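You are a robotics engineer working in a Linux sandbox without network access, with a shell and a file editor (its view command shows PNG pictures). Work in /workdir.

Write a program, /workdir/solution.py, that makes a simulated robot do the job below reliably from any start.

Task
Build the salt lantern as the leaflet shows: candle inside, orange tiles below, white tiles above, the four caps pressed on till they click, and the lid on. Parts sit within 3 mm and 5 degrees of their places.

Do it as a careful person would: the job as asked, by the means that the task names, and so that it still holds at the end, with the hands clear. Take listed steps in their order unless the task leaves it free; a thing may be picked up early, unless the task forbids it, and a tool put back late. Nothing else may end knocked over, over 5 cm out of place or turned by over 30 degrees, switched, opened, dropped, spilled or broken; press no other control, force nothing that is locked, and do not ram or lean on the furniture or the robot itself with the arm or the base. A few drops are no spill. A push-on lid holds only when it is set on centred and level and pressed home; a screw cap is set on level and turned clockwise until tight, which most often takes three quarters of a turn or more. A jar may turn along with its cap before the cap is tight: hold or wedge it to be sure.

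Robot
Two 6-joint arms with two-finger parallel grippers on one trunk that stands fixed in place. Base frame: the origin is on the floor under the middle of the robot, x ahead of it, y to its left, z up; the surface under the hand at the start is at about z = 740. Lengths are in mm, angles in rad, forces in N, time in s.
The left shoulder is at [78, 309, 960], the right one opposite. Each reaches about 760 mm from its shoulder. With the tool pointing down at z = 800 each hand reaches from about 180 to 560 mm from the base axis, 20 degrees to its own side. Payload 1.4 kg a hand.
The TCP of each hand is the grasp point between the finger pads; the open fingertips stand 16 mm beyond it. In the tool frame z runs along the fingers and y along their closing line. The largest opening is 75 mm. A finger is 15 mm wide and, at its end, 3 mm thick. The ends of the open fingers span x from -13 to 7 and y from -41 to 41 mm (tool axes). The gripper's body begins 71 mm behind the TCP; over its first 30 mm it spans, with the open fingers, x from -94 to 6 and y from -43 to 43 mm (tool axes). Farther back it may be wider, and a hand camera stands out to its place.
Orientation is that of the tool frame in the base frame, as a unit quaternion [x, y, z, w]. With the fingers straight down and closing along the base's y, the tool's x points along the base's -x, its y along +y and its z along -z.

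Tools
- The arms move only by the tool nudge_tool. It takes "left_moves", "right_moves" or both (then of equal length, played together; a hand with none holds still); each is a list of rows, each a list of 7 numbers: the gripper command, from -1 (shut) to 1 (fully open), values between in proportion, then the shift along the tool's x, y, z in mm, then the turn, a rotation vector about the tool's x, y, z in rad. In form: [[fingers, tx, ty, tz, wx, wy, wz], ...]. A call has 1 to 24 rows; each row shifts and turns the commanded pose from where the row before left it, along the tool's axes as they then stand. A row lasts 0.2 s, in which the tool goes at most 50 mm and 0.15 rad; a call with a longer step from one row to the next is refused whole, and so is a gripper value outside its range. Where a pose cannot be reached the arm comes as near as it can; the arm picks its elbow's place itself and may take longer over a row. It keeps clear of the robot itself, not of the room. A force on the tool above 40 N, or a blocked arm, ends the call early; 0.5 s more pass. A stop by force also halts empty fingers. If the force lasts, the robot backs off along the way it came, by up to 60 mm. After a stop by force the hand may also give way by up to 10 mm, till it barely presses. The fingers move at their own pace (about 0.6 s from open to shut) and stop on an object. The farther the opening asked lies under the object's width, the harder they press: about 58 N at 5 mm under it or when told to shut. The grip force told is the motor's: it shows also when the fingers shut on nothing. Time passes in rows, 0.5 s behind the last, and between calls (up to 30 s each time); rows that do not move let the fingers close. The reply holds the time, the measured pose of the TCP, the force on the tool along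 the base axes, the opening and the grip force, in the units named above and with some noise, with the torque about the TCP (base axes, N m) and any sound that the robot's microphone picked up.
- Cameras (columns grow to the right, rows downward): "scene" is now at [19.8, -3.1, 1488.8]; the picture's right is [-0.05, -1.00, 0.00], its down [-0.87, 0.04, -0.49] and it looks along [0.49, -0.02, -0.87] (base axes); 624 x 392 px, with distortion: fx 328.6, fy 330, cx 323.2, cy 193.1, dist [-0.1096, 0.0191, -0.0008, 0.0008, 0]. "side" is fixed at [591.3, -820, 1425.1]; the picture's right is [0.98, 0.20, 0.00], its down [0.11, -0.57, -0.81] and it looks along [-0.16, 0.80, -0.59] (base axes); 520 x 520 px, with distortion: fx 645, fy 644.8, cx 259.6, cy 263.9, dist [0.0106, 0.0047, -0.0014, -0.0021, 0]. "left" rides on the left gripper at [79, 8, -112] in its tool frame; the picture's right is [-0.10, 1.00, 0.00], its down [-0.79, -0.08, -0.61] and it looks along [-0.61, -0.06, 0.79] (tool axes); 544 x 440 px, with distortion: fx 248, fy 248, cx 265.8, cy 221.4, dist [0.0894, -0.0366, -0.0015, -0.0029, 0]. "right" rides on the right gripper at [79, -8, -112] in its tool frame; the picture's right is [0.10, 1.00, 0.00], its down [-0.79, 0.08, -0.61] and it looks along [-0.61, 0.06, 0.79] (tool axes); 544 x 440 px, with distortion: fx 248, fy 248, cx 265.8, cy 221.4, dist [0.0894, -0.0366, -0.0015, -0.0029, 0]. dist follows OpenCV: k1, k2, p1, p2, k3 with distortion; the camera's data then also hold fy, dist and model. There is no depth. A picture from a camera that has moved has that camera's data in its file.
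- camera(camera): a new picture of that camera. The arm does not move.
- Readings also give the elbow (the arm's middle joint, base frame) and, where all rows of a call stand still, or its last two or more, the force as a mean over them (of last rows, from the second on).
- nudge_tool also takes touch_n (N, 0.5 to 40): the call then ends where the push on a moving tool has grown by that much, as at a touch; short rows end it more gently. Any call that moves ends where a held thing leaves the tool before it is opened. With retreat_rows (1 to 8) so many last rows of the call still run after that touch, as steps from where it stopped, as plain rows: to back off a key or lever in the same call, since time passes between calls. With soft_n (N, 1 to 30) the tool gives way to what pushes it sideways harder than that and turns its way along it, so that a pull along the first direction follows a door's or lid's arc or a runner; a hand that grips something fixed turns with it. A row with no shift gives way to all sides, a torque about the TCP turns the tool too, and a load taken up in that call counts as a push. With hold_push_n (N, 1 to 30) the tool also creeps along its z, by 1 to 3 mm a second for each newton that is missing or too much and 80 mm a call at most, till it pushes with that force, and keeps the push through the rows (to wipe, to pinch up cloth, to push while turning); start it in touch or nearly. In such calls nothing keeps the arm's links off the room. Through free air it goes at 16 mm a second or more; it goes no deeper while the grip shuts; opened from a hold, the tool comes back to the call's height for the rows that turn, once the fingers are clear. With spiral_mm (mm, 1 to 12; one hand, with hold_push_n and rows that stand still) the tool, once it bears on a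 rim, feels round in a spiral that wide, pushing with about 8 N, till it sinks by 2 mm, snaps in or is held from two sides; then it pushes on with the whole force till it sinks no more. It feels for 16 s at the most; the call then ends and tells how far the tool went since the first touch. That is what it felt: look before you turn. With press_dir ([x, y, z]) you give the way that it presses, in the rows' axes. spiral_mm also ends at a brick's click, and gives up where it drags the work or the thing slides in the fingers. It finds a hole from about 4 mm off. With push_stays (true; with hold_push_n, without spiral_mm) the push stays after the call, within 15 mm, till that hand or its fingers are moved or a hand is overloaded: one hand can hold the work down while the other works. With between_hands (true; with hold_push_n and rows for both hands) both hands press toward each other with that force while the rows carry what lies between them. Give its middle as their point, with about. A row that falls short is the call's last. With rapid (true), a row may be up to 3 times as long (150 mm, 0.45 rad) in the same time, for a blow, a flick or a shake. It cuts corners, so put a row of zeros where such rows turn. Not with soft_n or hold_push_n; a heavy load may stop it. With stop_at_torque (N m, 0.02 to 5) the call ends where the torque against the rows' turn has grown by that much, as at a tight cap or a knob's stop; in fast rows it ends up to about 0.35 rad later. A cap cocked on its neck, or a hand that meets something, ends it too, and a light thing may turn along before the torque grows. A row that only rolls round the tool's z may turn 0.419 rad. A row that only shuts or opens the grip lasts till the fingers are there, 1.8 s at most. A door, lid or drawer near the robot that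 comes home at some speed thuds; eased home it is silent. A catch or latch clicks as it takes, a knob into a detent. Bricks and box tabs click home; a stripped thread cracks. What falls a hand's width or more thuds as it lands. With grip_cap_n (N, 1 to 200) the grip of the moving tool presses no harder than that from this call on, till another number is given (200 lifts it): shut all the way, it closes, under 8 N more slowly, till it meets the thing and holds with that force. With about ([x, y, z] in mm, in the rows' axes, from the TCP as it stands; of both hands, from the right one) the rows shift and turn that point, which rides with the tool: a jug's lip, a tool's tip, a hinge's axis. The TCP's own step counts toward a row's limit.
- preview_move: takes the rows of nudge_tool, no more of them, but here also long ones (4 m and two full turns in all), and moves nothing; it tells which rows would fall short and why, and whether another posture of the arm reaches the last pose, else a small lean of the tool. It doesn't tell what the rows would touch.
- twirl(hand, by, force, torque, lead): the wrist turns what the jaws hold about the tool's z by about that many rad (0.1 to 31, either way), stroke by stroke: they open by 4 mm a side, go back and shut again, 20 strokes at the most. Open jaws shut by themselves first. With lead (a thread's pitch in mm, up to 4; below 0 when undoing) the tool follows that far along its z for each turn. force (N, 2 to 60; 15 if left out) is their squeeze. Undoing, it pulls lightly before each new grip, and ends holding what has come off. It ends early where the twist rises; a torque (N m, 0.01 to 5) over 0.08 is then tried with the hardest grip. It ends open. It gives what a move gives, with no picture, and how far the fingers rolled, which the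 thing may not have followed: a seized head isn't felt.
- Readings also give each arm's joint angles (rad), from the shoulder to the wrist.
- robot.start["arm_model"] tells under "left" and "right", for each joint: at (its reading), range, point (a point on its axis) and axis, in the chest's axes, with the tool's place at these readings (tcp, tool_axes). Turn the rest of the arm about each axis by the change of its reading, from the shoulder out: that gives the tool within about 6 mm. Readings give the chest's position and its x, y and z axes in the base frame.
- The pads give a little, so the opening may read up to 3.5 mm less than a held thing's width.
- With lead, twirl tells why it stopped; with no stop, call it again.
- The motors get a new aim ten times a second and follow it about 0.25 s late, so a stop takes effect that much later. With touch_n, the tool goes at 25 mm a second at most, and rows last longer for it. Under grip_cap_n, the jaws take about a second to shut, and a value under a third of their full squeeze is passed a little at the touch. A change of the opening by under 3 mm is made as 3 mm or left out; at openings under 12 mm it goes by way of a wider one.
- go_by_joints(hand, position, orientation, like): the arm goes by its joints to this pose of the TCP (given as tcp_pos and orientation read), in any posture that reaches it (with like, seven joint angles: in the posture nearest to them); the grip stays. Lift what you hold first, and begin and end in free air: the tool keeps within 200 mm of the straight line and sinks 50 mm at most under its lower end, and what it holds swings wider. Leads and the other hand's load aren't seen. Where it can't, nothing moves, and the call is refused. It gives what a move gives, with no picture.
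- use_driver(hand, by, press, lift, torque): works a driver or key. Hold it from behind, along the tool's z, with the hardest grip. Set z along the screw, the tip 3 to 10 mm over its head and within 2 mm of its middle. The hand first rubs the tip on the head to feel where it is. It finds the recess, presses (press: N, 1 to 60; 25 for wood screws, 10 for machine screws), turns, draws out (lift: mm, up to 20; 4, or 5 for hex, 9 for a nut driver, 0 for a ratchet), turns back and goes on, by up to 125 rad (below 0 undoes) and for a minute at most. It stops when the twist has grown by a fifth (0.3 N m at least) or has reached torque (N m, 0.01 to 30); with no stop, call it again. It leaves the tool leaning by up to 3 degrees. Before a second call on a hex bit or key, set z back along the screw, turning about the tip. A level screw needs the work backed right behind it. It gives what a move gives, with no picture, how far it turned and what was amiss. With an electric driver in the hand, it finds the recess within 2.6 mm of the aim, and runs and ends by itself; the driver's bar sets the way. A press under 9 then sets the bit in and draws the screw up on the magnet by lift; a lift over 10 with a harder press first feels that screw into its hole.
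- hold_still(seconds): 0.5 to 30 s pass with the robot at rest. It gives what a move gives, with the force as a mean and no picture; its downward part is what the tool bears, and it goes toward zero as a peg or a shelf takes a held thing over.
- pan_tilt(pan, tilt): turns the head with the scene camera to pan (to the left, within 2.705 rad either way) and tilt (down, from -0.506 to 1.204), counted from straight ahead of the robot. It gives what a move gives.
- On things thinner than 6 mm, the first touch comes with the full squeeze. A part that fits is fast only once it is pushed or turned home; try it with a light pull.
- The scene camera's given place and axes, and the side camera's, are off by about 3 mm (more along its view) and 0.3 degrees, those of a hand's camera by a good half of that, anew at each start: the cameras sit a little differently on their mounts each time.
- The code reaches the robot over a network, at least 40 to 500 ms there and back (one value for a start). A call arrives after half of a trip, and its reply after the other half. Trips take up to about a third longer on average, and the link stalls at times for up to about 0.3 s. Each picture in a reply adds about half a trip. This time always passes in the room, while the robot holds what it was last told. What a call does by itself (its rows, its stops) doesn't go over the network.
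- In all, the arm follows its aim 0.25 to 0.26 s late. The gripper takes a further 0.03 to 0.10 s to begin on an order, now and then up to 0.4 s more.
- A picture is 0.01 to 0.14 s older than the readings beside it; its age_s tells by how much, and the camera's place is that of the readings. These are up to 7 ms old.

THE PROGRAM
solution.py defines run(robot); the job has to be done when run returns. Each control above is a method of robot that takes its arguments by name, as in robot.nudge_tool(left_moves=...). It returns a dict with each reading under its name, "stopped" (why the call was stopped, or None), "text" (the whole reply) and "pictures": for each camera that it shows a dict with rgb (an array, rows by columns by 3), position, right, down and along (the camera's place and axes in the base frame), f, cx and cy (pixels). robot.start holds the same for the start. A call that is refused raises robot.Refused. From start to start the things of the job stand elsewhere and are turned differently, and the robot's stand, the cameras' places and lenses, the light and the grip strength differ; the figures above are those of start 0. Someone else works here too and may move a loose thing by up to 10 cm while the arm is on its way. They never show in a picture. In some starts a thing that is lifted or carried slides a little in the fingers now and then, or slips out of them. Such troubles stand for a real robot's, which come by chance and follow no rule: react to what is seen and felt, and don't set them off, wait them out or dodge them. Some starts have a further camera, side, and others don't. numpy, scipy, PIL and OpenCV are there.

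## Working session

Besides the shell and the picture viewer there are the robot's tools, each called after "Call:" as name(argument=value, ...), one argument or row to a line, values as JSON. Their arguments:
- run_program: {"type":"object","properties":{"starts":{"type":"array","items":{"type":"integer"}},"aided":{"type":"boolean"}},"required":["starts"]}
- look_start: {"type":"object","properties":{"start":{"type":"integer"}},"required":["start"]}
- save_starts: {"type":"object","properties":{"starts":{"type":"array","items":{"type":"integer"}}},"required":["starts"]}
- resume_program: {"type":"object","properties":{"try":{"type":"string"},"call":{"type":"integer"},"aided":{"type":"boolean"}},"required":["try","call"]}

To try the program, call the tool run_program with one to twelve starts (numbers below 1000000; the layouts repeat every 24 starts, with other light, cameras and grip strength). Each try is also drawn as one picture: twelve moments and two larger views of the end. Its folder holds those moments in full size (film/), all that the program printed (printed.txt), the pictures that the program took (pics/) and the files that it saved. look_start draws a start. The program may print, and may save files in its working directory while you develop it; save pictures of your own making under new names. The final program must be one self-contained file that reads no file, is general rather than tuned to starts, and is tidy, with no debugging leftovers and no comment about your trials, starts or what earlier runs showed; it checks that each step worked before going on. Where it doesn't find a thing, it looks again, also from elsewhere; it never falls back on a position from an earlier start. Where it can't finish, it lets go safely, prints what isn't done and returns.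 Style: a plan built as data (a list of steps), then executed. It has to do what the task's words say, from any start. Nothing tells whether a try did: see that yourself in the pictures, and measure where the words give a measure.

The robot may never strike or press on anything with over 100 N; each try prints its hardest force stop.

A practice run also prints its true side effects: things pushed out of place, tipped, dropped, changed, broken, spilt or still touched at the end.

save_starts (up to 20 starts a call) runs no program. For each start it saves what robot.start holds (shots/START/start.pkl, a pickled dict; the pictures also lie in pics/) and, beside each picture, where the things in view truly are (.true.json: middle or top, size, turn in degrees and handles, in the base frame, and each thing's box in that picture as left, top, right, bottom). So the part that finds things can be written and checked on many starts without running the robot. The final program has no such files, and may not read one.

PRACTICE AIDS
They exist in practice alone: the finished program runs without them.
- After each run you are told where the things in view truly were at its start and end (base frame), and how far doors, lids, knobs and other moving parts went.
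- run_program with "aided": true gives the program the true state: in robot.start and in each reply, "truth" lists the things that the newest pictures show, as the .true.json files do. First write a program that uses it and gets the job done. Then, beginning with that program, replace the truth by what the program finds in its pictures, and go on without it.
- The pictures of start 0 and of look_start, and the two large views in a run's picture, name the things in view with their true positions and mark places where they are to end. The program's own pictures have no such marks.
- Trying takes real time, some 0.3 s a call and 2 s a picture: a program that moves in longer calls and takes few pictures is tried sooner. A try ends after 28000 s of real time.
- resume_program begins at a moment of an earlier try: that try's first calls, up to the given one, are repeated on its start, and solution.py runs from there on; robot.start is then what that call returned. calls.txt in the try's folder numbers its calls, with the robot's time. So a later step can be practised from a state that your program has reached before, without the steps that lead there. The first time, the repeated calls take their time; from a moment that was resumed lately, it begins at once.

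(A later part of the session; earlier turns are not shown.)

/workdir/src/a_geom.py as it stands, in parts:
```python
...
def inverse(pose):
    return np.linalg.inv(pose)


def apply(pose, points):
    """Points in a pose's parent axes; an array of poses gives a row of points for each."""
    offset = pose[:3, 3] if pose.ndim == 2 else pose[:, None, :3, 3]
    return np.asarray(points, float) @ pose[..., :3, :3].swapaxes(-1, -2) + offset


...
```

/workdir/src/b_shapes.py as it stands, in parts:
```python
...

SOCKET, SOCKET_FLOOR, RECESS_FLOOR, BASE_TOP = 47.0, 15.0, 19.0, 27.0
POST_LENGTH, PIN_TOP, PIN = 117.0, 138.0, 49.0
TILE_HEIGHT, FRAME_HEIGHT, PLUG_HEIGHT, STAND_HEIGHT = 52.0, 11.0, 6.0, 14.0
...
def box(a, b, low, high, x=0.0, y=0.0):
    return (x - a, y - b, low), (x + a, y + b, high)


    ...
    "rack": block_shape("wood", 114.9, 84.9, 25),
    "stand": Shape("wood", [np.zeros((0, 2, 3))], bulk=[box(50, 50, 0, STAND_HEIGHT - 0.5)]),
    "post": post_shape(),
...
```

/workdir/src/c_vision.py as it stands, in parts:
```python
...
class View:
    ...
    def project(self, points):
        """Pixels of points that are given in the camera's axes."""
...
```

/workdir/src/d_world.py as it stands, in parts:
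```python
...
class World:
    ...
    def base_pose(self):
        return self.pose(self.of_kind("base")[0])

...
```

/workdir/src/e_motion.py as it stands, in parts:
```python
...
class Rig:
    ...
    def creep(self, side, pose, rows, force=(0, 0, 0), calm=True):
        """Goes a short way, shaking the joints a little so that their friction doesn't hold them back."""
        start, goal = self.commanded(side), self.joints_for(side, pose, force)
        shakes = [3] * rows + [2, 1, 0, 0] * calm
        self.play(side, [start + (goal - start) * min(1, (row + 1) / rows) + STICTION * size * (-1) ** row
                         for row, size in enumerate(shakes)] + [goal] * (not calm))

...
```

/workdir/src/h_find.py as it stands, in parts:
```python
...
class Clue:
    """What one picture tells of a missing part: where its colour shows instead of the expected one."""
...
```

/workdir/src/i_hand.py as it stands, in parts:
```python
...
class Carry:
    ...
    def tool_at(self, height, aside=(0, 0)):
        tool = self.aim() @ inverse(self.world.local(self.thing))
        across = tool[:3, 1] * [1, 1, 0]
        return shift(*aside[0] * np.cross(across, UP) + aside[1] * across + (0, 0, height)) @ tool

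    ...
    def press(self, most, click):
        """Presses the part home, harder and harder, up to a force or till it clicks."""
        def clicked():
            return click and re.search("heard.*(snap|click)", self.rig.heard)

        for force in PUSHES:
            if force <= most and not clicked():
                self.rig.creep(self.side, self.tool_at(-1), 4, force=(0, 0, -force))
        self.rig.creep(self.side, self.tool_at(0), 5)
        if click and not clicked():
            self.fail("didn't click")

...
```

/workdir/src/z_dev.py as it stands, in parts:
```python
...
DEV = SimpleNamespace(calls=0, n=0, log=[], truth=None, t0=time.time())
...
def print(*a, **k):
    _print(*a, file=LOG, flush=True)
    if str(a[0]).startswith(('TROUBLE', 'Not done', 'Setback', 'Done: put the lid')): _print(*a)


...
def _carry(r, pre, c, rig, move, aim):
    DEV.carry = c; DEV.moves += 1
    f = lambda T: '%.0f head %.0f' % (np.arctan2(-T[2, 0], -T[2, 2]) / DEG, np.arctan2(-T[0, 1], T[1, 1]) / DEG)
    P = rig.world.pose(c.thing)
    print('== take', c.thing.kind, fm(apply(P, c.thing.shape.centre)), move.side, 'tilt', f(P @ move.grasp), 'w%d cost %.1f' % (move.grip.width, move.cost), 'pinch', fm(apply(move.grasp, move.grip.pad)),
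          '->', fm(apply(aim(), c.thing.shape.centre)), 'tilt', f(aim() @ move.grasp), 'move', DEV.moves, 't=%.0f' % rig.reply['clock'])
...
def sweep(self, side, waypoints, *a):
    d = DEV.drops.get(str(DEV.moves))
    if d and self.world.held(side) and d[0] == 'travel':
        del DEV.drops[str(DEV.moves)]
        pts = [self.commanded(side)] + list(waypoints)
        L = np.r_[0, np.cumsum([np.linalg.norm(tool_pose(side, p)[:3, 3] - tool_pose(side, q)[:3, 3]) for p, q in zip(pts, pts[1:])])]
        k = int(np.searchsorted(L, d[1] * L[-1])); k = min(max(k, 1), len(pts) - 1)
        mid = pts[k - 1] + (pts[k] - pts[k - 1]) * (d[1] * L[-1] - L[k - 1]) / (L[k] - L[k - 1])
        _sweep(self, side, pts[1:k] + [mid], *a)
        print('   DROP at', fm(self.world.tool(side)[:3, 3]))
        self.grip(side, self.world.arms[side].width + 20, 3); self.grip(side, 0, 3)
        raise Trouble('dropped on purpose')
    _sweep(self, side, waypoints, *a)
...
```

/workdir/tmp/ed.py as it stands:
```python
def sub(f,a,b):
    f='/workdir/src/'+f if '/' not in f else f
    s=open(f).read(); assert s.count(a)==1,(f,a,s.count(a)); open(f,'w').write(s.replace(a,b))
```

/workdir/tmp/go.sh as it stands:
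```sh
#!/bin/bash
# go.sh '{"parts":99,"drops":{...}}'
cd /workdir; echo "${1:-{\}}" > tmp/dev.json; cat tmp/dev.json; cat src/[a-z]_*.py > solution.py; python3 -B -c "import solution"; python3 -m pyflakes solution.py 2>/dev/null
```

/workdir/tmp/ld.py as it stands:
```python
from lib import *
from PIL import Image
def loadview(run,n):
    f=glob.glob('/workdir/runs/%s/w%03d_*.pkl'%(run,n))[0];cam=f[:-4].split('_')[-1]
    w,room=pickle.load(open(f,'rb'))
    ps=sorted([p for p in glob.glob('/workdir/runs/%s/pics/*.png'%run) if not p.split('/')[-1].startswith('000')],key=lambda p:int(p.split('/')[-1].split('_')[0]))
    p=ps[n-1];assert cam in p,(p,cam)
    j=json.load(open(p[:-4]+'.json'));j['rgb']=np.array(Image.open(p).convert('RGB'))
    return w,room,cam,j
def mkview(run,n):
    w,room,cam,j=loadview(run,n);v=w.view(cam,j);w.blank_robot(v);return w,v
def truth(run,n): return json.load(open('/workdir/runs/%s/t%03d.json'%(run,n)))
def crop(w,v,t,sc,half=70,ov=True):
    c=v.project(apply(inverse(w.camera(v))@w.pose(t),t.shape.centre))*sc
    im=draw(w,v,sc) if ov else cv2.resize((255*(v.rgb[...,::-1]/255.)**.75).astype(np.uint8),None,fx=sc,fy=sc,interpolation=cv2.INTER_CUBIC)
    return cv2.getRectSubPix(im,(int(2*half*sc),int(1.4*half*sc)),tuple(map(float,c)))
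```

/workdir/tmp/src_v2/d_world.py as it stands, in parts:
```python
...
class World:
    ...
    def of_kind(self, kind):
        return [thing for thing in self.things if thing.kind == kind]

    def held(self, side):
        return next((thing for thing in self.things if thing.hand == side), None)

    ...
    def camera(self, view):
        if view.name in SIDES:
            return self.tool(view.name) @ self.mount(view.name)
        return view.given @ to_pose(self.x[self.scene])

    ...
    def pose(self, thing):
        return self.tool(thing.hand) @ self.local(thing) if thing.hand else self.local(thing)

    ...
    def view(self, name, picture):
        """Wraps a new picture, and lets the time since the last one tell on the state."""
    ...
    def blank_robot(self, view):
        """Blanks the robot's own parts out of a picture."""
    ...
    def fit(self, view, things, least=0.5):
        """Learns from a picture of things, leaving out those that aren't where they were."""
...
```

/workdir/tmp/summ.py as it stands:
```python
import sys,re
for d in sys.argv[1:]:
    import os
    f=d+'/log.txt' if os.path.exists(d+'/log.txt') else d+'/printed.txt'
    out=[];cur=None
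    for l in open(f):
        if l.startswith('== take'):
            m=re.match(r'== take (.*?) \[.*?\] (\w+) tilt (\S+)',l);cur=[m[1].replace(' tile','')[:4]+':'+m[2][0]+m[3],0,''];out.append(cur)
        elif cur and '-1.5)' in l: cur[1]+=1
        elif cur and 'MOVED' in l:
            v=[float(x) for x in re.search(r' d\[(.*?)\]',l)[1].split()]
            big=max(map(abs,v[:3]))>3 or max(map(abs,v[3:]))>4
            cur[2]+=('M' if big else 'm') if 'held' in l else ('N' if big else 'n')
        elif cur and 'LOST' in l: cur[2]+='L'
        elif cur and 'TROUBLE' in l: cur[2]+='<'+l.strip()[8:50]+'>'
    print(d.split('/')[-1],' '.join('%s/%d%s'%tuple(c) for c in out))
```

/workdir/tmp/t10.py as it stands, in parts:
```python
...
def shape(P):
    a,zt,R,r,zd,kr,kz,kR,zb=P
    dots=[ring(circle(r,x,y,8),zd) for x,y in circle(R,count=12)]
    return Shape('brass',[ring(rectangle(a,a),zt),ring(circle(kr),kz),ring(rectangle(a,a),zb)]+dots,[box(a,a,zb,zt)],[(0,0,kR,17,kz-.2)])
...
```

```bash
cd /workdir/tmp && python3 - <<'E'
from ed import sub
sub('i_hand.py',"self.rig.creep(self.side, self.tool_at(0), 5)","self.rig.creep(self.side, self.tool_at(0), 5, force=(0, 0, -2))")
sub('b_shapes.py',"47.0, 15.0, 19.0, 27.0","47.0, 15.0, 19.5, 27.0")
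sub('z_dev.py','''    DEV.carry = c; DEV.moves += 1
''','''    DEV.carry = c; DEV.moves += 1; DEV.armed = None
    if DEV.drops.get(c.thing.kind) and not getattr(c.thing, 'astray', 0) and np.linalg.norm((aim() - rig.world.base_pose())[:2, 3]) < 80:
        DEV.armed = DEV.drops[c.thing.kind].pop(0)
''')
sub('z_dev.py','''    d = DEV.drops.get(str(DEV.moves))
    if d and self.world.held(side) and d[0] == 'travel':
        del DEV.drops[str(DEV.moves)]
''','''    d = 0, getattr(DEV, 'armed', None)
    if d[1] is not None and self.world.held(side):
        DEV.armed = None
''')
# H-shaped stand
E
cd /workdir; cat > tmp/t16.py <<'E'
from ld import *
run='016_start2'
n=max(int(f.split('/')[-1][1:4]) for f in glob.glob('runs/%s/w*scene.pkl'%run))
w,v=mkview(run,n);w.fit(v,[t for t in w.things if not t.hand]);st=w.of_kind('stand')[0]
ims=[]
def ortho(w,v,z):
    g=np.mgrid[-80:80:.25,-80:80:.25].reshape(2,-1).T
    px=v.project(apply(inverse(w.camera(v))@w.pose(st),np.c_[g,np.full(len(g),z)])).reshape(640,640,2).astype(np.float32)
    im=cv2.remap(v.rgb[...,::-1],px,None,cv2.INTER_CUBIC)
    for k in range(0,640,40): im[k,::4]=255;im[::4,k]=255
    return im
ims.append(ortho(w,v,14))
best=None
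for m in range(n-1,n-45,-1):
    w,v=mkview(run,m);st=w.of_kind('stand')[0];c=apply(inverse(w.camera(v))@w.pose(st),(0,0,7));p=v.project(c)
    if w.of_kind('frame')[0].seat is None: continue
    if c[2]>50 and 60<p[0]<480 and 50<p[1]<260 and (not best or np.linalg.norm(c)<best[0]): best=np.linalg.norm(c),m
print(best);w,v=mkview(run,best[1]);w.fit(v,[t for t in w.things if not t.hand]);st=w.of_kind('stand')[0];ims.append(ortho(w,v,14))
cv2.imwrite('tmp/o.png',np.hstack(ims))
E
python3 tmp/t16.py
```

```text
(np.float64(322.17197818475927), 129)
```

View /workdir/tmp/o.png

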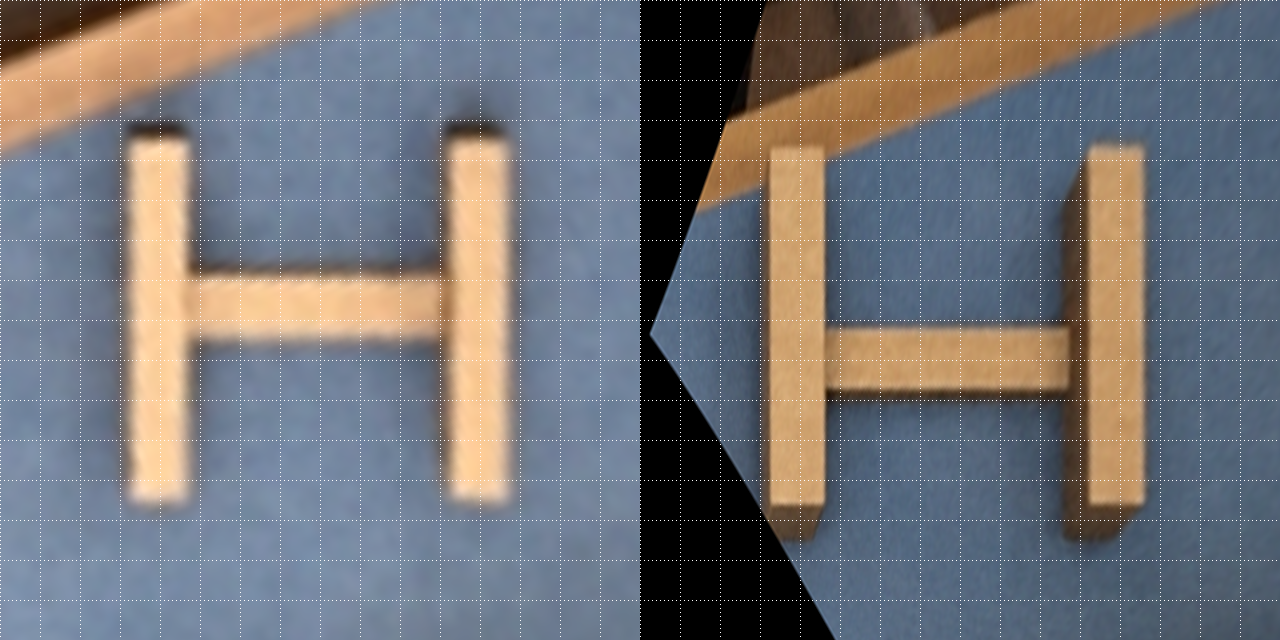

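```bash
cd /workdir/tmp && python3 - <<'E'
from ed import sub
sub('b_shapes.py','bulk=[box(50, 50, 0, STAND_HEIGHT - 0.5)]','[box(48, 48, 0, STAND_HEIGHT - 0.5)]')
E
cd ..; tmp/go.sh '{"drops":{"0":{"candle":[0.5],"orange tile":[0.5],"cap":[0.5]},"1":{"post":[0.5],"white tile":[0.15],"lid":[0.5]},"4":{"orange tile":[0.03],"white tile":[0.85],"frame":[0.5]},"5":{"post":[0.85],"orange tile":[0.97],"cap":[0.95]}}}'
```

```text
{"drops":{"0":{"candle":[0.5],"orange tile":[0.5],"cap":[0.5]},"1":{"post":[0.5],"white tile":[0.15],"lid":[0.5]},"4":{"orange tile":[0.03],"white tile":[0.85],"frame":[0.5]},"5":{"post":[0.85],"orange tile":[0.97],"cap":[0.95]}}}
```

Call:
run_program(
  starts=[0,1,4,5],
  aided=true,
)

```text
start 0: the program ran to its end; ended at 278 s after 126 calls; force stops 0; side effects: none; picture: runs/017_start0/film.png
truly, at the start (base frame, mm): battery candle middle [574.0, 345.0, 771.0], turned 95.0 degrees; grooved post middle [497.0, 186.0, 822.0], turned 5.0 degrees; grooved post middle [503.0, 116.0, 822.0], turned 5.0 degrees; grooved post middle [573.0, 121.0, 822.0], turned -175.0 degrees; grooved post middle [567.0, 191.0, 822.0], turned -175.0 degrees; orange salt tile middle [432.0, -232.0, 777.0], turned 5.0 degrees; orange salt tile middle [555.0, -261.0, 777.0], turned 5.0 degrees; orange salt tile middle [439.0, -311.0, 777.0], turned 5.0 degrees; orange salt tile middle [563.0, -341.0, 777.0], turned 5.0 degrees; white salt tile middle [552.0, -221.0, 777.0], turned 5.0 degrees; white salt tile middle [436.0, -271.0, 777.0], turned 5.0 degrees; white salt tile middle [559.0, -301.0, 777.0], turned 5.0 degrees; white salt tile middle [443.0, -351.0, 777.0], turned 5.0 degrees; walnut top frame middle [368.0,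 134.0, 759.0], turned -89.0 degrees; brass lantern lid middle [424.0, 318.0, 755.0], turned -180.0 degrees; brass cap middle [241.0, -141.0, 748.0], turned -149.0 degrees
truly, at the end (base frame, mm): battery candle middle [712.0, 245.0, 759.0], turned 36.0 degrees; grooved post middle [498.0, 186.0, 822.0], turned 5.0 degrees; grooved post middle [503.0, 116.0, 822.0], turned 5.0 degrees; grooved post middle [573.0, 121.0, 822.0], turned -177.0 degrees; grooved post middle [567.0, 191.0, 822.0], turned -175.0 degrees; orange salt tile middle [432.0, -232.0, 777.0], turned 5.0 degrees; orange salt tile middle [555.0, -261.0, 777.0], turned 5.0 degrees; orange salt tile middle [439.0, -311.0, 777.0], turned 5.0 degrees; orange salt tile middle [563.0, -341.0, 777.0], turned 5.0 degrees; white salt tile middle [552.0, -221.0, 777.0], turned 5.0 degrees; white salt tile middle [436.0, -271.0, 777.0], turned 5.0 degrees; white salt tile middle [559.0, -301.0, 777.0], turned 5.0 degrees; white salt tile middle [443.0, -351.0, 777.0], turned 5.0 degrees; walnut top frame middle [368.0, 134.0, 759.0], turned -89.0 degrees; brass lantern lid middle [424.0, 318.0, 755.0], turned -180.0 degrees; brass cap middle [241.0, -141.0, 748.0], turned -149.0 degrees
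Setback: dropped on purpose.
Setback: the left arm fell short: out of reach.
Setback: the left arm fell short: stopped in row 12 (left hand): the arm was blocked; the commanded pose is now the measured one.
Setback: the left arm fell short: stopped in row 4 (left hand): the arm was blocked; the commanded pose is now the measured one.
Setback: the left arm fell short: out of reach.
Setback: the left arm fell short: stopped in row 14 (left hand): the arm was blocked; the commanded pose is now the measured one.
Not done (too many setbacks in a row): set the candle into the base; stand the posts in their sockets; slide the orange tiles in; slide the white tiles in; lay the frame on the pins; press the caps on; put the lid on.

start 1: the program ran to its end; ended at 2139 s after 1041 calls; force stops 0; side effects: none; picture: runs/017_start1/film.png
truly, at the start (base frame, mm): battery candle middle [594.0, 366.0, 771.0], turned -154.0 degrees; grooved post middle [548.0, 161.0, 822.0], turned -10.0 degrees; grooved post middle [536.0, 92.0, 822.0], turned -10.0 degrees; grooved post middle [605.0, 80.0, 822.0], turned 170.0 degrees; grooved post middle [617.0, 149.0, 822.0], turned 170.0 degrees; orange salt tile middle [399.0, -188.0, 777.0], turned 9.0 degrees; orange salt tile middle [524.0, -209.0, 777.0], turned 9.0 degrees; orange salt tile middle [411.0, -267.0, 777.0], turned 9.0 degrees; orange salt tile middle [536.0, -288.0, 777.0], turned 9.0 degrees; white salt tile middle [517.0, -169.0, 777.0], turned 9.0 degrees; white salt tile middle [405.0, -227.0, 777.0], turned 9.0 degrees; white salt tile middle [530.0, -248.0, 777.0], turned 9.0 degrees; white salt tile middle [417.0, -306.0, 777.0], turned 9.0 degrees; walnut top frame middle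 [363.0, 158.0, 759.0], turned -82.0 degrees; brass lantern lid middle [329.0, 366.0, 755.0], turned -67.0 degrees; brass cap middle [623.0, -346.0, 748.0], turned -116.0 degrees
truly, at the end (base frame, mm): battery candle middle [480.0, -48.0, 791.0], turned -167.0 degrees; grooved post middle [433.0, 0.0, 824.0], turned -90.0 degrees; grooved post middle [433.0, -94.0, 824.0], turned -90.0 degrees; grooved post middle [527.0, -94.0, 824.0], turned 90.0 degrees; grooved post middle [527.0, 0.0, 824.0], turned 179.0 degrees; orange salt tile middle [527.0, -47.0, 794.0], turned 89.0 degrees; orange salt tile middle [328.0, 11.0, 766.0], turned 151.0 degrees; orange salt tile middle [480.0, -94.0, 793.0], turned 1.0 degrees; orange salt tile middle [481.0, 0.0, 793.0], turned 0.0 degrees; white salt tile middle [517.0, -169.0, 777.0], turned 9.0 degrees; white salt tile middle [405.0, -227.0, 777.0], turned 9.0 degrees; white salt tile middle [530.0, -248.0, 777.0], turned 9.0 degrees; white salt tile middle [417.0, -306.0, 777.0], turned 9.0 degrees; walnut top frame middle [363.0, 158.0, 759.0], turned -82.0 degrees; brass lantern lid middle [329.0, 366.0, 755.0], turned -67.0 degrees; brass cap middle [623.0, -346.0, 748.0], turned -116.0 degrees
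Setback: dropped on purpose.
Setback: the orange tile didn't go in.
Setback: the orange tile didn't go in.
Setback: the orange tile didn't go in.
Setback: the orange tile didn't go in.
Setback: the orange tile didn't go in.
Setback: the orange tile didn't go in.
Not done (too many setbacks in a row): slide the orange tiles in; slide the white tiles in; lay the frame on the pins; press the caps on; put the lid on.

start 4: the program ran to its end; ended at 1598 s after 816 calls; force stops 0; side effects: none; picture: runs/017_start4/film.png
truly, at the start (base frame, mm): battery candle middle [630.0, 192.0, 771.0], turned 63.0 degrees; grooved post middle [522.0, 106.0, 822.0], turned -2.0 degrees; grooved post middle [519.0, 36.0, 822.0], turned -2.0 degrees; grooved post middle [589.0, 33.0, 822.0], turned 178.0 degrees; grooved post middle [592.0, 103.0, 822.0], turned 178.0 degrees; orange salt tile middle [417.0, -307.0, 777.0], turned 8.0 degrees; orange salt tile middle [541.0, -328.0, 777.0], turned 8.0 degrees; orange salt tile middle [428.0, -386.0, 777.0], turned 8.0 degrees; orange salt tile middle [553.0, -408.0, 777.0], turned 8.0 degrees; white salt tile middle [535.0, -289.0, 777.0], turned 8.0 degrees; white salt tile middle [423.0, -346.0, 777.0], turned 8.0 degrees; white salt tile middle [547.0, -368.0, 777.0], turned 8.0 degrees; white salt tile middle [434.0, -425.0, 777.0], turned 8.0 degrees; walnut top frame middle [382.0, 60.0, 759.0], turned -85.0 degrees; brass lantern lid middle [380.0, 282.0, 755.0], turned -22.0 degrees; brass cap middle [320.0, -49.0, 748.0], turned -127.0 degrees
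truly, at the end (base frame, mm): battery candle middle [480.0, -98.0, 791.0], turned 46.0 degrees; grooved post middle [433.0, -144.0, 824.0], turned 0.0 degrees; grooved post middle [527.0, -144.0, 824.0], turned 90.0 degrees; grooved post middle [433.0, -50.0, 824.0], turned -90.0 degrees; grooved post middle [527.0, -50.0, 824.0], turned 180.0 degrees; orange salt tile middle [527.0, -97.0, 794.0], turned 90.0 degrees; orange salt tile middle [480.0, -144.0, 793.0], turned 0.0 degrees; orange salt tile middle [433.0, -97.0, 793.0], turned 90.0 degrees; orange salt tile middle [479.0, -50.0, 793.0], turned 0.0 degrees; white salt tile middle [480.0, -144.0, 845.0], turned 0.0 degrees; white salt tile middle [481.0, -72.0, 793.0], turned 0.0 degrees; white salt tile middle [433.0, -97.0, 845.0], turned 90.0 degrees; white salt tile middle [479.0, -50.0, 845.0], turned 0.0 degrees; walnut top frame middle [481.0, -98.0, 878.0], turned -90.0 degrees; brass lantern lid middle [481.0, -99.0, 891.0], turned 0.0 degrees; brass cap middle [529.0, -48.0, 892.0], turned 144.0 degrees
Setback: dropped on purpose.
Setback: dropped on purpose.
Setback: dropped on purpose.
Done: put the lid on.

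start 5: the program ran to its end; ended at 1800 s after 753 calls; force stops 0; side effects: none; picture: runs/017_start5/film.png
truly, at the start (base frame, mm): battery candle middle [381.0, 405.0, 771.0], turned -115.0 degrees; grooved post middle [455.0, 157.0, 822.0], turned 7.0 degrees; grooved post middle [463.0, 87.0, 822.0], turned 7.0 degrees; grooved post middle [533.0, 96.0, 822.0], turned -173.0 degrees; grooved post middle [524.0, 165.0, 822.0], turned -173.0 degrees; orange salt tile middle [347.0, -188.0, 777.0], turned -1.0 degrees; orange salt tile middle [466.0, -230.0, 777.0], turned -1.0 degrees; orange salt tile middle [345.0, -268.0, 777.0], turned -1.0 degrees; orange salt tile middle [464.0, -310.0, 777.0], turned -1.0 degrees; white salt tile middle [467.0, -190.0, 777.0], turned -1.0 degrees; white salt tile middle [346.0, -228.0, 777.0], turned -1.0 degrees; white salt tile middle [465.0, -270.0, 777.0], turned -1.0 degrees; white salt tile middle [344.0, -308.0, 777.0], turned -1.0 degrees; walnut top frame middle [319.0, 138.0, 759.0], turned -101.0 degrees; brass lantern lid middle [471.0, 359.0, 755.0], turned -148.0 degrees; brass cap middle [288.0, -120.0, 748.0], turned -52.0 degrees
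truly, at the end (base frame, mm): battery candle middle [444.0, -62.0, 793.0], turned -102.0 degrees; grooved post middle [383.0, -94.0, 824.0], turned 0.0 degrees; grooved post middle [378.0, 1.0, 825.0], turned -90.0 degrees; grooved post middle [480.0, 0.0, 825.0], turned -180.0 degrees; grooved post middle [477.0, -94.0, 824.0], turned 90.0 degrees; orange salt tile middle [430.0, -94.0, 793.0], turned 1.0 degrees; orange salt tile middle [433.0, -1.0, 813.0], turned 1.0 degrees; orange salt tile middle [396.0, -40.0, 785.0], turned 41.0 degrees; orange salt tile middle [478.0, -48.0, 794.0], turned 89.0 degrees; white salt tile middle [467.0, -190.0, 777.0], turned -1.0 degrees; white salt tile middle [346.0, -228.0, 777.0], turned -1.0 degrees; white salt tile middle [465.0, -270.0, 777.0], turned -1.0 degrees; white salt tile middle [344.0, -308.0, 777.0], turned -1.0 degrees; walnut top frame middle [319.0, 138.0, 759.0], turned -101.0 degrees; brass lantern lid middle [471.0, 359.0, 755.0], turned -148.0 degrees; brass cap middle [288.0, -120.0, 748.0], turned -52.0 degrees
Setback: dropped on purpose.
Setback: no free way for the right hand.
Setback: no free way for the right hand.
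Setback: no free way for the right hand.
Setback: no free way for the right hand.
Setback: no free way for the right hand.
Setback: dropped on purpose.
Setback: the orange tile didn't go in.
Setback: the orange tile doesn't sit in its place.
Setback: the orange tile isn't where it was.
Setback: no orange tile can be taken where it is.
Setback: no orange tile can be taken where it is.
Setback: no orange tile can be taken where it is.
Setback: no orange tile can be taken where it is.
Setback: no orange tile can be taken where it is.
Setback: no orange tile can be taken where it is.
Not done (too many setbacks in a row): slide the orange tiles in; slide the white tiles in; lay the frame on the pins; press the caps on; put the lid on.
```

```bash
cd /workdir && python3 tmp/summ.py runs/017_*; for s in 0 4; do echo "--- $s"; grep "== take\|LOOK\|EXAM\|suspects\|Setb\|!!\|DROP" runs/017_start$s/log.txt | grep -v snap | cut -c1-200 | grep -v "== take \(post\|cap\)"; done
```

```text
017_start0 cap:r35/0 cand:l30/0n
017_start1 cand:l30/0 post:l30/0 post:r60/1Nn post:l30/1 post:l55/4 post:l30/1 oran:r20/1 oran:r40/1N oran:r25/1 oran:r20/16 oran:r25/16 oran:r15/16 oran:l30/16 oran:r15/16 oran:r30/16
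017_start4 cand:l30/0 post:r35/1n post:l40/1n post:r50/1 post:l40/1 oran:r25/0 oran:r21/1n oran:r45/1N oran:r25/4 oran:r25/1 whit:r30/0 whit:r25/1 whit:r30/3 whit:r30/4 fram:r30/0 fram:l40/1 cap:r30/1 cap:r30/1 cap:r30/1 cap:r30/1 lid:l40/0
017_start5 cand:l30/0 post:r30/0n post:r10/0 post:r-25/2M post:l30/0 post:l25/0 post:l40/0 post:l25/0 post:r60/0 post:l40/1nn post:l30/7M post:l40/2 oran:r25/0 oran:r20/1 oran:r25/16 oran:r25/1m oran:r25/1L oran:r29/0L oran:r19/1NLL
--- 0
== take candle [576.8 346.7 770.9] left tilt 30 head -60 w38 cost 0.0 pinch [0.0 -0.0 30.0] -> [483.2 -46.1 790.5] tilt 30 head -60 move 2 t=83
   DROP at [521.2 176.0 986.5]
Setback: dropped on purpose.
   suspects v21 candle ['[167.3 -588.2 740.0]', '[159.3 549.4 740.0]', '[211.0 -269.3 740.0]']
   EXAMINE candle [167.3 -588.2 740.0] v22..24 seats 0 -> None
   !! None ["left hand out of reach, approached as far as the arm can: row 16 (row 16: the arm would meet the robot's body; short by 3.0 mm and 0.087 rad)"]
Setback: the left arm fell short: out of reach.
   suspects v26 candle ['[166.1 -588.5 740.0]', '[157.6 548.7 740.0]', '[210.9 -280.4 740.0]']
   EXAMINE candle [166.1 -588.5 740.0] v27..29 seats 0 -> None
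   !! stopped in row 12 (left hand): the arm was blocked; the commanded pose is now the measured one ['the left forearm leant on something, up to 39 N', 'stops so far: 1', 'stopped in row 12 (left han
Setback: the left arm fell short: stopped in row 12 (left hand): the arm was blocked; the commanded pose is now the measured one.
   !! stopped in row 4 (left hand): the arm was blocked; the commanded pose is now the measured one ['the left forearm leant on something, up to 38 N', 'stops so far: 2', 'stopped in row 4 (left hand)
Setback: the left arm fell short: stopped in row 4 (left hand): the arm was blocked; the commanded pose is now the measured one.
   !! None ['stops so far: 2']
   suspects v31 candle ['[166.1 -588.5 740.0]', '[159.0 548.9 740.0]', '[349.8 -587.9 740.0]']
   !! None ['stops so far: 2']
   !! None ['stops so far: 2']
   !! None ['stops so far: 2']
   !! None ['stops so far: 2']
   EXAMINE candle [166.1 -588.5 740.0] v32..34 seats 0 -> None
   !! None ['stops so far: 2']
   !! None ['stops so far: 2']
   !! None ['stops so far: 2']
   !! None ['stops so far: 2']
   !! None ["left hand out of reach, approached as far as the arm can: row 16 (row 16: the arm would meet the robot's body; short by 3.0 mm and 0.07 rad)", 'stops so far: 2']
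Setback: the left arm fell short: out of reach.
   !! None ['stops so far: 2']
   suspects v36 candle ['[166.0 -588.4 740.0]', '[157.8 548.7 740.0]', '[349.2 -587.9 740.0]']
   !! None ['stops so far: 2']
   !! None ['stops so far: 2']
   !! None ['stops so far: 2']
   !! None ['stops so far: 2']
   !! None ['stops so far: 2']
   EXAMINE candle [166.0 -588.4 740.0] v37..39 seats 0 -> None
   !! None ['stops so far: 2']
   !! None ['stops so far: 2']
   !! stopped in row 14 (left hand): the arm was blocked; the commanded pose is now the measured one ['the left forearm leant on something, up to 21 N', 'stops so far: 3', 'stopped in row 14 (left han
Setback: the left arm fell short: stopped in row 14 (left hand): the arm was blocked; the commanded pose is now the measured one.
   !! None ['stops so far: 3']
--- 4
== take candle [637.1 183.7 771.0] left tilt 30 head -15 w38 cost 0.0 pinch [0.0 0.0 30.0] -> [483.5 -103.9 790.5] tilt 30 head -31 move 1 t=40
== take orange tile [435.3 -390.4 777.0] right tilt 25 head 8 w7 cost 3.0 pinch [10.0 0.0 45.0] -> [489.3 -55.0 793.0] tilt 25 head -0 move 6 t=374
   DROP at [442.9 -390.7 858.6]
Setback: dropped on purpose.
   suspects v58 orange tile ['[441.0 -410.4 765.1]', '[550.2 -369.6 776.3]', '[425.9 -347.1 778.9]']
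   EXAMINE orange tile [441.0 -410.4 765.1] v59..61 seats 4 -> None
   EXAMINE orange tile [550.2 -369.6 776.3] v62..64 seats 4 -> None
   EXAMINE orange tile [425.9 -347.1 778.9] v65..67 seats 4 -> None
   suspects v68 orange tile ['[443.4 -379.2 765.0]', '[385.4 -417.1 758.0]', '[380.3 -380.7 758.5]']
   EXAMINE orange tile [385.4 -417.1 758.0] v69..71 seats 4 -> None
   EXAMINE orange tile [380.3 -380.7 758.5] v72..74 seats 4 -> [435.5 -385.8 778.7] lean 2 yaw 10  TRUE orange [-6.5 -0.2 -0.7] tilt 0 yaw 8.0
== take orange tile [435.5 -385.8 778.7] right tilt 21 head 10 w7 cost 4.7 pinch [0.0 0.0 45.0] -> [443.3 -99.5 793.1] tilt 20 head 90 move 7 t=536
== take orange tile [425.6 -309.1 777.1] right tilt 45 head 8 w7 cost 8.9 pinch [-10.0 0.0 45.0] -> [537.5 -100.3 792.8] tilt 45 head 90 move 8 t=591
   LOOK CLOSER orange tile call 325
   EXAMINE orange tile [537.2 -100.3 792.8] v91..93 seats 1 -> [536.9 -99.0 792.8] lean 0 yaw -91 SEATED TRUE orange [-9.9 2.0 1.2] tilt 0 yaw 90.0
== take orange tile [561.5 -410.2 777.1] right tilt 25 head 8 w7 cost 3.0 pinch [0.0 0.0 45.0] -> [489.7 -51.5 793.0] tilt 25 head -1 move 9 t=671
== take orange tile [550.0 -330.8 776.9] right tilt 25 head 8 w7 cost 3.2 pinch [0.0 0.0 45.0] -> [489.9 -146.1 792.9] tilt 25 head 0 move 10 t=760
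== take white tile [431.2 -347.9 777.1] right tilt 30 head 8 w7 cost 0.0 pinch [0.0 0.0 45.0] -> [489.9 -51.3 845.0] tilt 30 head -0 move 11 t=808
   DROP at [488.8 -88.7 974.9]
Setback: dropped on purpose.
   suspects v118 white tile ['[166.0 -590.8 740.0]', '[215.8 -283.0 740.0]', '[217.9 -54.5 740.0]']
   EXAMINE white tile [166.0 -590.8 740.0] v119..121 seats 4 -> None
   EXAMINE white tile [215.8 -283.0 740.0] v122..124 seats 4 -> None
   EXAMINE white tile [217.9 -54.5 740.0] v125..127 seats 4 -> None
   suspects v128 white tile ['[172.9 -94.1 740.0]', '[524.9 -102.6 766.7]', '[456.4 -103.2 766.8]']
   EXAMINE white tile [172.9 -94.1 740.0] v129..131 seats 4 -> None
   EXAMINE white tile [524.9 -102.6 766.7] v132..134 seats 4 -> [537.4 -99.4 844.8] lean 0 yaw -90 SEATED TRUE orange [-10.4 2.4 -50.8] tilt 0 yaw 90.0
== take white tile [442.4 -427.5 777.1] right tilt 25 head 8 w7 cost 0.4 pinch [-10.0 0.0 45.0] -> [489.7 -51.7 844.9] tilt 25 head -0 move 12 t=992
== take white tile [555.4 -370.7 777.0] right tilt 30 head 8 w7 cost 0.0 pinch [10.0 0.0 38.0] -> [442.8 -99.1 845.0] tilt 30 head 90 move 13 t=1045
== take white tile [544.2 -291.5 776.9] right tilt 30 head 8 w7 cost 0.0 pinch [0.0 -0.0 45.0] -> [489.6 -146.3 844.8] tilt 30 head -0 move 14 t=1113
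== take frame [392.6 59.1 759.3] right tilt 30 head 94 w33 cost 2.5 pinch [0.0 46.5 6.8] -> [489.8 -99.0 877.4] tilt 30 head -0 move 15 t=1192
   DROP at [350.2 41.3 959.6]
   !! None ['heard: thud']
Setback: dropped on purpose.
   suspects v169 frame ['[401.1 35.9 740.0]', '[148.2 -622.5 740.0]', '[439.4 -72.4 841.9]']
   EXAMINE frame [401.1 35.9 740.0] v170..172 seats 1 -> [397.8 35.4 759.0] lean 0 yaw -89  TRUE walnut [-9.8 1.6 -0.0] tilt 0 yaw -88.0
== take frame [397.8 35.4 759.0] left tilt 40 head -89 w33 cost 4.0 pinch [-46.5 0.0 7.1] -> [489.9 -99.2 877.4] tilt 40 head -90 move 16 t=1254
== take lid [391.4 279.5 754.7] left tilt 40 head -67 w20 cost 0.3 pinch [-0.0 -0.0 24.0] -> [490.7 -99.8 891.9] tilt 40 head -45 move 21 t=1533
```

```bash
cd /workdir && grep -l "left the tool" runs/*/log.txt runs/*/printed.txt 2>/dev/null; for f in $(grep -l "left the tool" runs/*/log.txt runs/*/printed.txt 2>/dev/null); do echo "== $f"; grep -B6 -A2 -m1 "left the tool" $f | cut -c1-220; done; for s in 1 5; do echo "--- $s"; grep "== take\|LOOK\|EXAM\|suspects\|Setb\|!!\|DROP" runs/017_start$s/log.txt | grep -v snap | cut -c1-200 | head -42; done
```

```text
runs/015_start6/log.txt
runs/012_start0/printed.txt
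== runs/015_start6/log.txt
    v74 right ok [0.48 1.09 0.27] 
      orange tile steady fit 0.94/89 (4.2:0.4 s1.2) d[-0.0 0.1 -0.0 0.1 -0.0 0.0] TRUE [5.5 -2.8 -0.3] tilt 0/0.1
    c258 grip 0 -> 6.9, tool moved [-0.1 -0.2 0.2]
    v75 right ok [0.19 0.13 0.51] 
      orange tile(held) steady fit 1.00/42 (3.5:0.0 s1.1) d[-0.0 -0.1 -0.3 -0.1 -0.2 0.1] TRUE [5.6 -3.5 0.7] tilt 0/0.3
    c260 creep err [-1.0 -0.2 1.6]  F [-2.8 1.4 -1.6] 
   !! stopped in row 4 (right hand): the held thing left the tool; the commanded pose is now the measured one ['stopped in row 4 (right hand): the held thing left the tool; the commanded pose is now the measured one']
TROUBLE orange tile call 261 the right arm fell short: stopped in row 4 (right hand): the held thin
    c262 grip 40 -> 40.0, tool moved [-0.3 -0.1 -0.5]
== runs/012_start0/printed.txt
    c298 grip 0 -> 6.8, tool moved [0.3 -0.1 0.0]
    v99 right ok [0.  0.1 0.3] bas0.35
      white tile(held) steady fit 0.88/32 (2.0:0.3 s1.0) d[0.2 -0.2 0.0 -0.3 -0.0 -0.3]
    c300 creep err [-0.3 -0.2 2.1]  F [-3.2 0.4 -0.9] 
    v100 right ok [ 0.02 -0.45 -0.2 ] 
      white tile(held) steady fit 0.84/81 (3.4:0.6 s1.7) d[-0.9 -0.5 -0.3 -0.5 0.6 0.1]
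   !! stopped in row 10 (right hand): the held thing left the tool; the commanded pose is now the measured one ['heard: thud', 'stopped in row 10 (right hand): the held thing left the tool; the commanded pose is now the 
Traceback (most recent call last):
  File "solution.py", line 1778, in run
--- 1
== take candle [595.0 366.3 771.0] left tilt 30 head -45 w38 cost 0.0 pinch [0.0 -0.0 30.0] -> [477.9 -47.2 790.5] tilt 30 head -60 move 1 t=44
== take post [535.4 90.9 821.9] left tilt 30 head -10 w21 cost 0.0 pinch [0.0 0.0 80.0] -> [431.1 -95.0 824.0] tilt 30 head -0 move 2 t=148
   DROP at [487.4 -8.9 928.4]
Setback: dropped on purpose.
   suspects v24 post ['[432.2 1.7 764.2]', '[409.4 -303.9 778.4]', '[396.5 -224.9 776.6]']
   EXAMINE post [432.2 1.7 764.2] v25..27 seats 0 -> [402.2 -1.1 777.1] lean 90 yaw 83  TRUE groove [2.8 3.1 0.9] tilt 90 yaw -154.0
== take post [402.2 -1.1 777.1] right tilt 60 head -7 w21 cost 10.7 pinch [0.0 0.0 92.0] -> [429.0 -98.5 824.0] tilt -30 head -91 move 3 t=223
== take post [546.7 155.3 822.1] left tilt 30 head -10 w21 cost 0.0 pinch [0.0 0.0 80.0] -> [429.7 -4.9 824.1] tilt 30 head -91 move 4 t=290
== take post [603.4 73.4 822.1] left tilt 55 head -11 w21 cost 1.7 pinch [0.0 0.0 80.0] -> [522.6 -100.3 824.1] tilt 55 head -91 move 5 t=349
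== take post [615.9 142.4 822.0] left tilt 30 head -10 w21 cost 0.0 pinch [0.0 0.0 80.0] -> [523.8 -6.3 824.1] tilt 30 head -1 move 6 t=444
== take orange tile [404.4 -271.2 777.1] right tilt 20 head 8 w7 cost 3.1 pinch [0.0 0.0 45.0] -> [475.9 -99.2 793.1] tilt 20 head -1 move 7 t=499
== take orange tile [392.4 -192.7 777.3] right tilt 40 head 8 w7 cost 6.7 pinch [-10.0 0.0 45.0] -> [523.2 -53.7 793.0] tilt 40 head 89 move 8 t=561
   LOOK CLOSER orange tile call 295
   EXAMINE orange tile [522.5 -54.3 793.0] v79..81 seats 1 -> [522.4 -54.9 793.0] lean 1 yaw -91 SEATED TRUE orange [3.6 6.9 1.0] tilt 0 yaw 90.0
== take orange tile [528.2 -295.2 777.1] right tilt 25 head 8 w7 cost 2.9 pinch [0.0 0.0 45.0] -> [476.2 -6.4 793.1] tilt 25 head -1 move 9 t=649
== take orange tile [516.9 -215.9 777.1] right tilt 20 head 8 w7 cost 3.1 pinch [0.0 0.0 45.0] -> [428.7 -52.8 793.1] tilt 20 head 89 move 10 t=706
Setback: the orange tile didn't go in.
== take orange tile [324.0 1.5 766.0] right tilt 25 head 90 w7 cost 3.9 pinch [0.0 0.0 45.0] -> [428.6 -52.6 793.1] tilt 25 head 89 move 11 t=934
Setback: the orange tile didn't go in.
== take orange tile [323.1 4.9 766.0] right tilt 15 head 90 w7 cost 4.2 pinch [0.0 0.0 38.0] -> [428.9 -52.6 793.0] tilt 15 head 89 move 12 t=1167
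Setback: the orange tile didn't go in.
== take orange tile [320.6 2.6 766.0] left tilt 30 head -60 w7 cost 4.5 pinch [-10.0 0.0 45.0] -> [428.7 -52.7 793.1] tilt 30 head -91 move 13 t=1387
Setback: the orange tile didn't go in.
== take orange tile [320.3 -0.5 766.0] right tilt 15 head -30 w7 cost 5.8 pinch [-10.0 0.0 45.0] -> [428.6 -52.7 793.1] tilt 15 head 89 move 14 t=1643
Setback: the orange tile didn't go in.
== take orange tile [322.8 8.7 766.0] right tilt 30 head 90 w7 cost 7.0 pinch [10.0 0.0 38.0] -> [428.7 -52.8 793.1] tilt 30 head 89 move 15 t=1888
Setback: the orange tile didn't go in.
--- 5
== take candle [385.1 402.8 771.1] left tilt 30 head -59 w38 cost 0.0 pinch [0.0 0.0 30.0] -> [428.2 -50.8 790.4] tilt 30 head -46 move 1 t=43
== take post [463.0 85.2 822.1] right tilt 30 head 6 w21 cost 0.0 pinch [0.0 0.0 80.0] -> [474.2 -96.8 823.8] tilt 30 head 89 move 2 t=128
   DROP at [474.0 -105.7 919.7]
Setback: dropped on purpose.
   suspects v24 post ['[513.1 -129.2 740.0]', '[329.0 -307.6 777.9]', '[331.0 -227.5 775.6]']
   EXAMINE post [513.1 -129.2 740.0] v25..27 seats 0 -> [410.7 -96.9 778.1] lean 90 yaw 86  TRUE groove [6.3 4.9 -0.1] tilt 90 yaw 88.0
== take post [410.7 -96.9 778.1] right tilt 10 head -4 w21 cost 23.1 pinch [0.0 0.0 104.0] -> [240.0 -20.0 751.0] tilt 10 head 150 move 3 t=201
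== take post [240.8 -21.1 751.0] right tilt -25 head -30 w21 cost 6.8 pinch [0.0 0.0 60.0] -> [378.7 -4.9 824.1] tilt 65 head -1 move 4 t=252
== take post [530.2 87.1 822.0] left tilt 30 head 5 w21 cost 0.0 pinch [0.0 0.0 80.0] -> [471.8 -7.7 824.0] tilt 30 head -1 move 5 t=320
Setback: no free way for the right hand.
== take post [453.6 150.7 822.0] left tilt 25 head 5 w21 cost 1.0 pinch [0.0 0.0 92.0] -> [375.4 -99.2 824.2] tilt 25 head -1 move 6 t=323
Setback: no free way for the right hand.
== take post [453.6 150.7 822.0] left tilt 40 head -85 w21 cost 1.2 pinch [0.0 0.0 80.0] -> [375.4 -99.2 824.2] tilt 40 head -91 move 7 t=326
Setback: no free way for the right hand.
== take post [530.2 87.1 822.0] left tilt 25 head 5 w21 cost 1.0 pinch [0.0 0.0 104.0] -> [471.8 -7.7 824.0] tilt 25 head -1 move 8 t=328
Setback: no free way for the right hand.
== take post [530.2 87.1 822.0] right tilt 60 head 95 w21 cost 4.9 pinch [0.0 0.0 85.0] -> [469.4 -101.6 823.9] tilt 60 head -1 move 9 t=331
Setback: no free way for the right hand.
== take post [453.6 150.7 822.0] left tilt 40 head 5 w21 cost 1.4 pinch [0.0 0.0 80.0] -> [375.4 -99.2 824.2] tilt 40 head -1 move 10 t=336
== take post [530.2 87.1 822.0] left tilt 30 head 5 w21 cost 0.0 pinch [0.0 0.0 80.0] -> [471.7 -7.6 824.0] tilt 30 head -2 move 11 t=389
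== take post [523.9 157.0 822.1] left tilt 40 head 6 w21 cost 0.3 pinch [0.0 0.0 80.0] -> [469.4 -101.7 824.0] tilt 40 head -92 move 12 t=511
== take orange tile [333.0 -272.3 777.3] right tilt 25 head -2 w7 cost 3.0 pinch [10.0 0.0 45.0] -> [424.8 -6.3 793.1] tilt 25 head -1 move 13 t=576
   DROP at [430.7 -20.0 957.2]
Setback: dropped on purpose.
   suspects v82 orange tile ['[390.8 -48.2 767.0]', '[449.5 -274.5 774.3]', '[347.8 -229.6 773.4]']
   EXAMINE orange tile [390.8 -48.2 767.0] v83..85 seats 4 -> [388.3 -47.8 791.9] lean 35 yaw -126  TRUE orange [6.7 5.8 -0.9] tilt 144 yaw 55.0
== take orange tile [336.6 -192.7 777.3] right tilt 20 head -3 w7 cost 4.2 pinch [0.0 0.0 45.0] -> [421.9 -101.0 793.0] tilt 20 head -1 move 14 t=646
== take orange tile [450.8 -318.4 777.2] right tilt 25 head -3 w7 cost 3.1 pinch [0.0 0.0 45.0] -> [376.0 -52.2 793.1] tilt 25 head 89 move 15 t=705
Setback: the orange tile didn't go in.
== take orange tile [240.0 -21.3 766.0] right tilt 25 head 120 w7 cost 4.4 pinch [-10.0 0.0 38.0] -> [470.0 -55.4 793.1] tilt 25 head 88 move 16 t=947
== take orange tile [454.3 -238.6 777.2] right tilt 25 head -3 w7 cost 3.1 pinch [0.0 0.0 45.0] -> [375.3 -52.8 793.2] tilt 25 head 88 move 17 t=1004
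   LOOK CLOSER orange tile call 527
   EXAMINE orange tile [375.8 -53.0 793.1] v136..138 seats 1 -> None
Setback: the orange tile doesn't sit in its place.
   suspects v139 orange tile ['[422.4 -86.6 766.9]', '[353.1 -53.4 765.3]']
   EXAMINE orange tile [422.4 -86.6 766.9] v140..142 seats 2 -> None
   EXAMINE orange tile [353.1 -53.4 765.3] v143..145 seats 2 -> None
   suspects v146 orange tile ['[367.7 -17.8 767.0]', '[150.3 431.2 740.0]', '[405.4 -56.3 767.0]']
   EXAMINE orange tile [367.7 -17.8 767.0] v147..149 seats 2 -> None
   EXAMINE orange tile [150.3 431.2 740.0] v150..152 seats 2 -> None
   suspects v153 orange tile ['[481.9 7.9 766.9]', '[358.0 -53.1 767.0]', '[424.4 -66.3 803.0]']
   EXAMINE orange tile [481.9 7.9 766.9] v154..156 seats 2 -> None
```

```bash
cd /workdir && cat > tmp/cl.py <<'E'
from ld import *
def clue(run,n,kind):
    w,room,cam,j=loadview(run,n);v=w.view(cam,j);w.blank_robot(v);w.fit(v,[t for t in w.things if not t.hand])
    return Clue(SimpleNamespace(world=w,room=room),v,kind)
def pair(c):
    im=(255*(c.view.rgb[...,::-1]/255.)**.75).astype(np.uint8);e=c.evidence
    ev=np.dstack([(-e).clip(0)*110,e.clip(0)*255,e.clip(0)*255*c.within]).astype(np.uint8)
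    return cv2.resize(np.hstack([im,ev]),(1088,440 if im.shape[1]==544 else 342))
E
cat > tmp/t17.py <<'E'
from cl import *
ims=[pair(clue(*a)) for a in (('017_start4',58,'orange tile'),('017_start4',60,'orange tile'),('017_start4',118,'white tile'),('017_start4',133,'white tile'))]
cv2.imwrite('tmp/o.png',np.vstack(ims))
E
python3 tmp/t17.py
```

```text
(no output)
```

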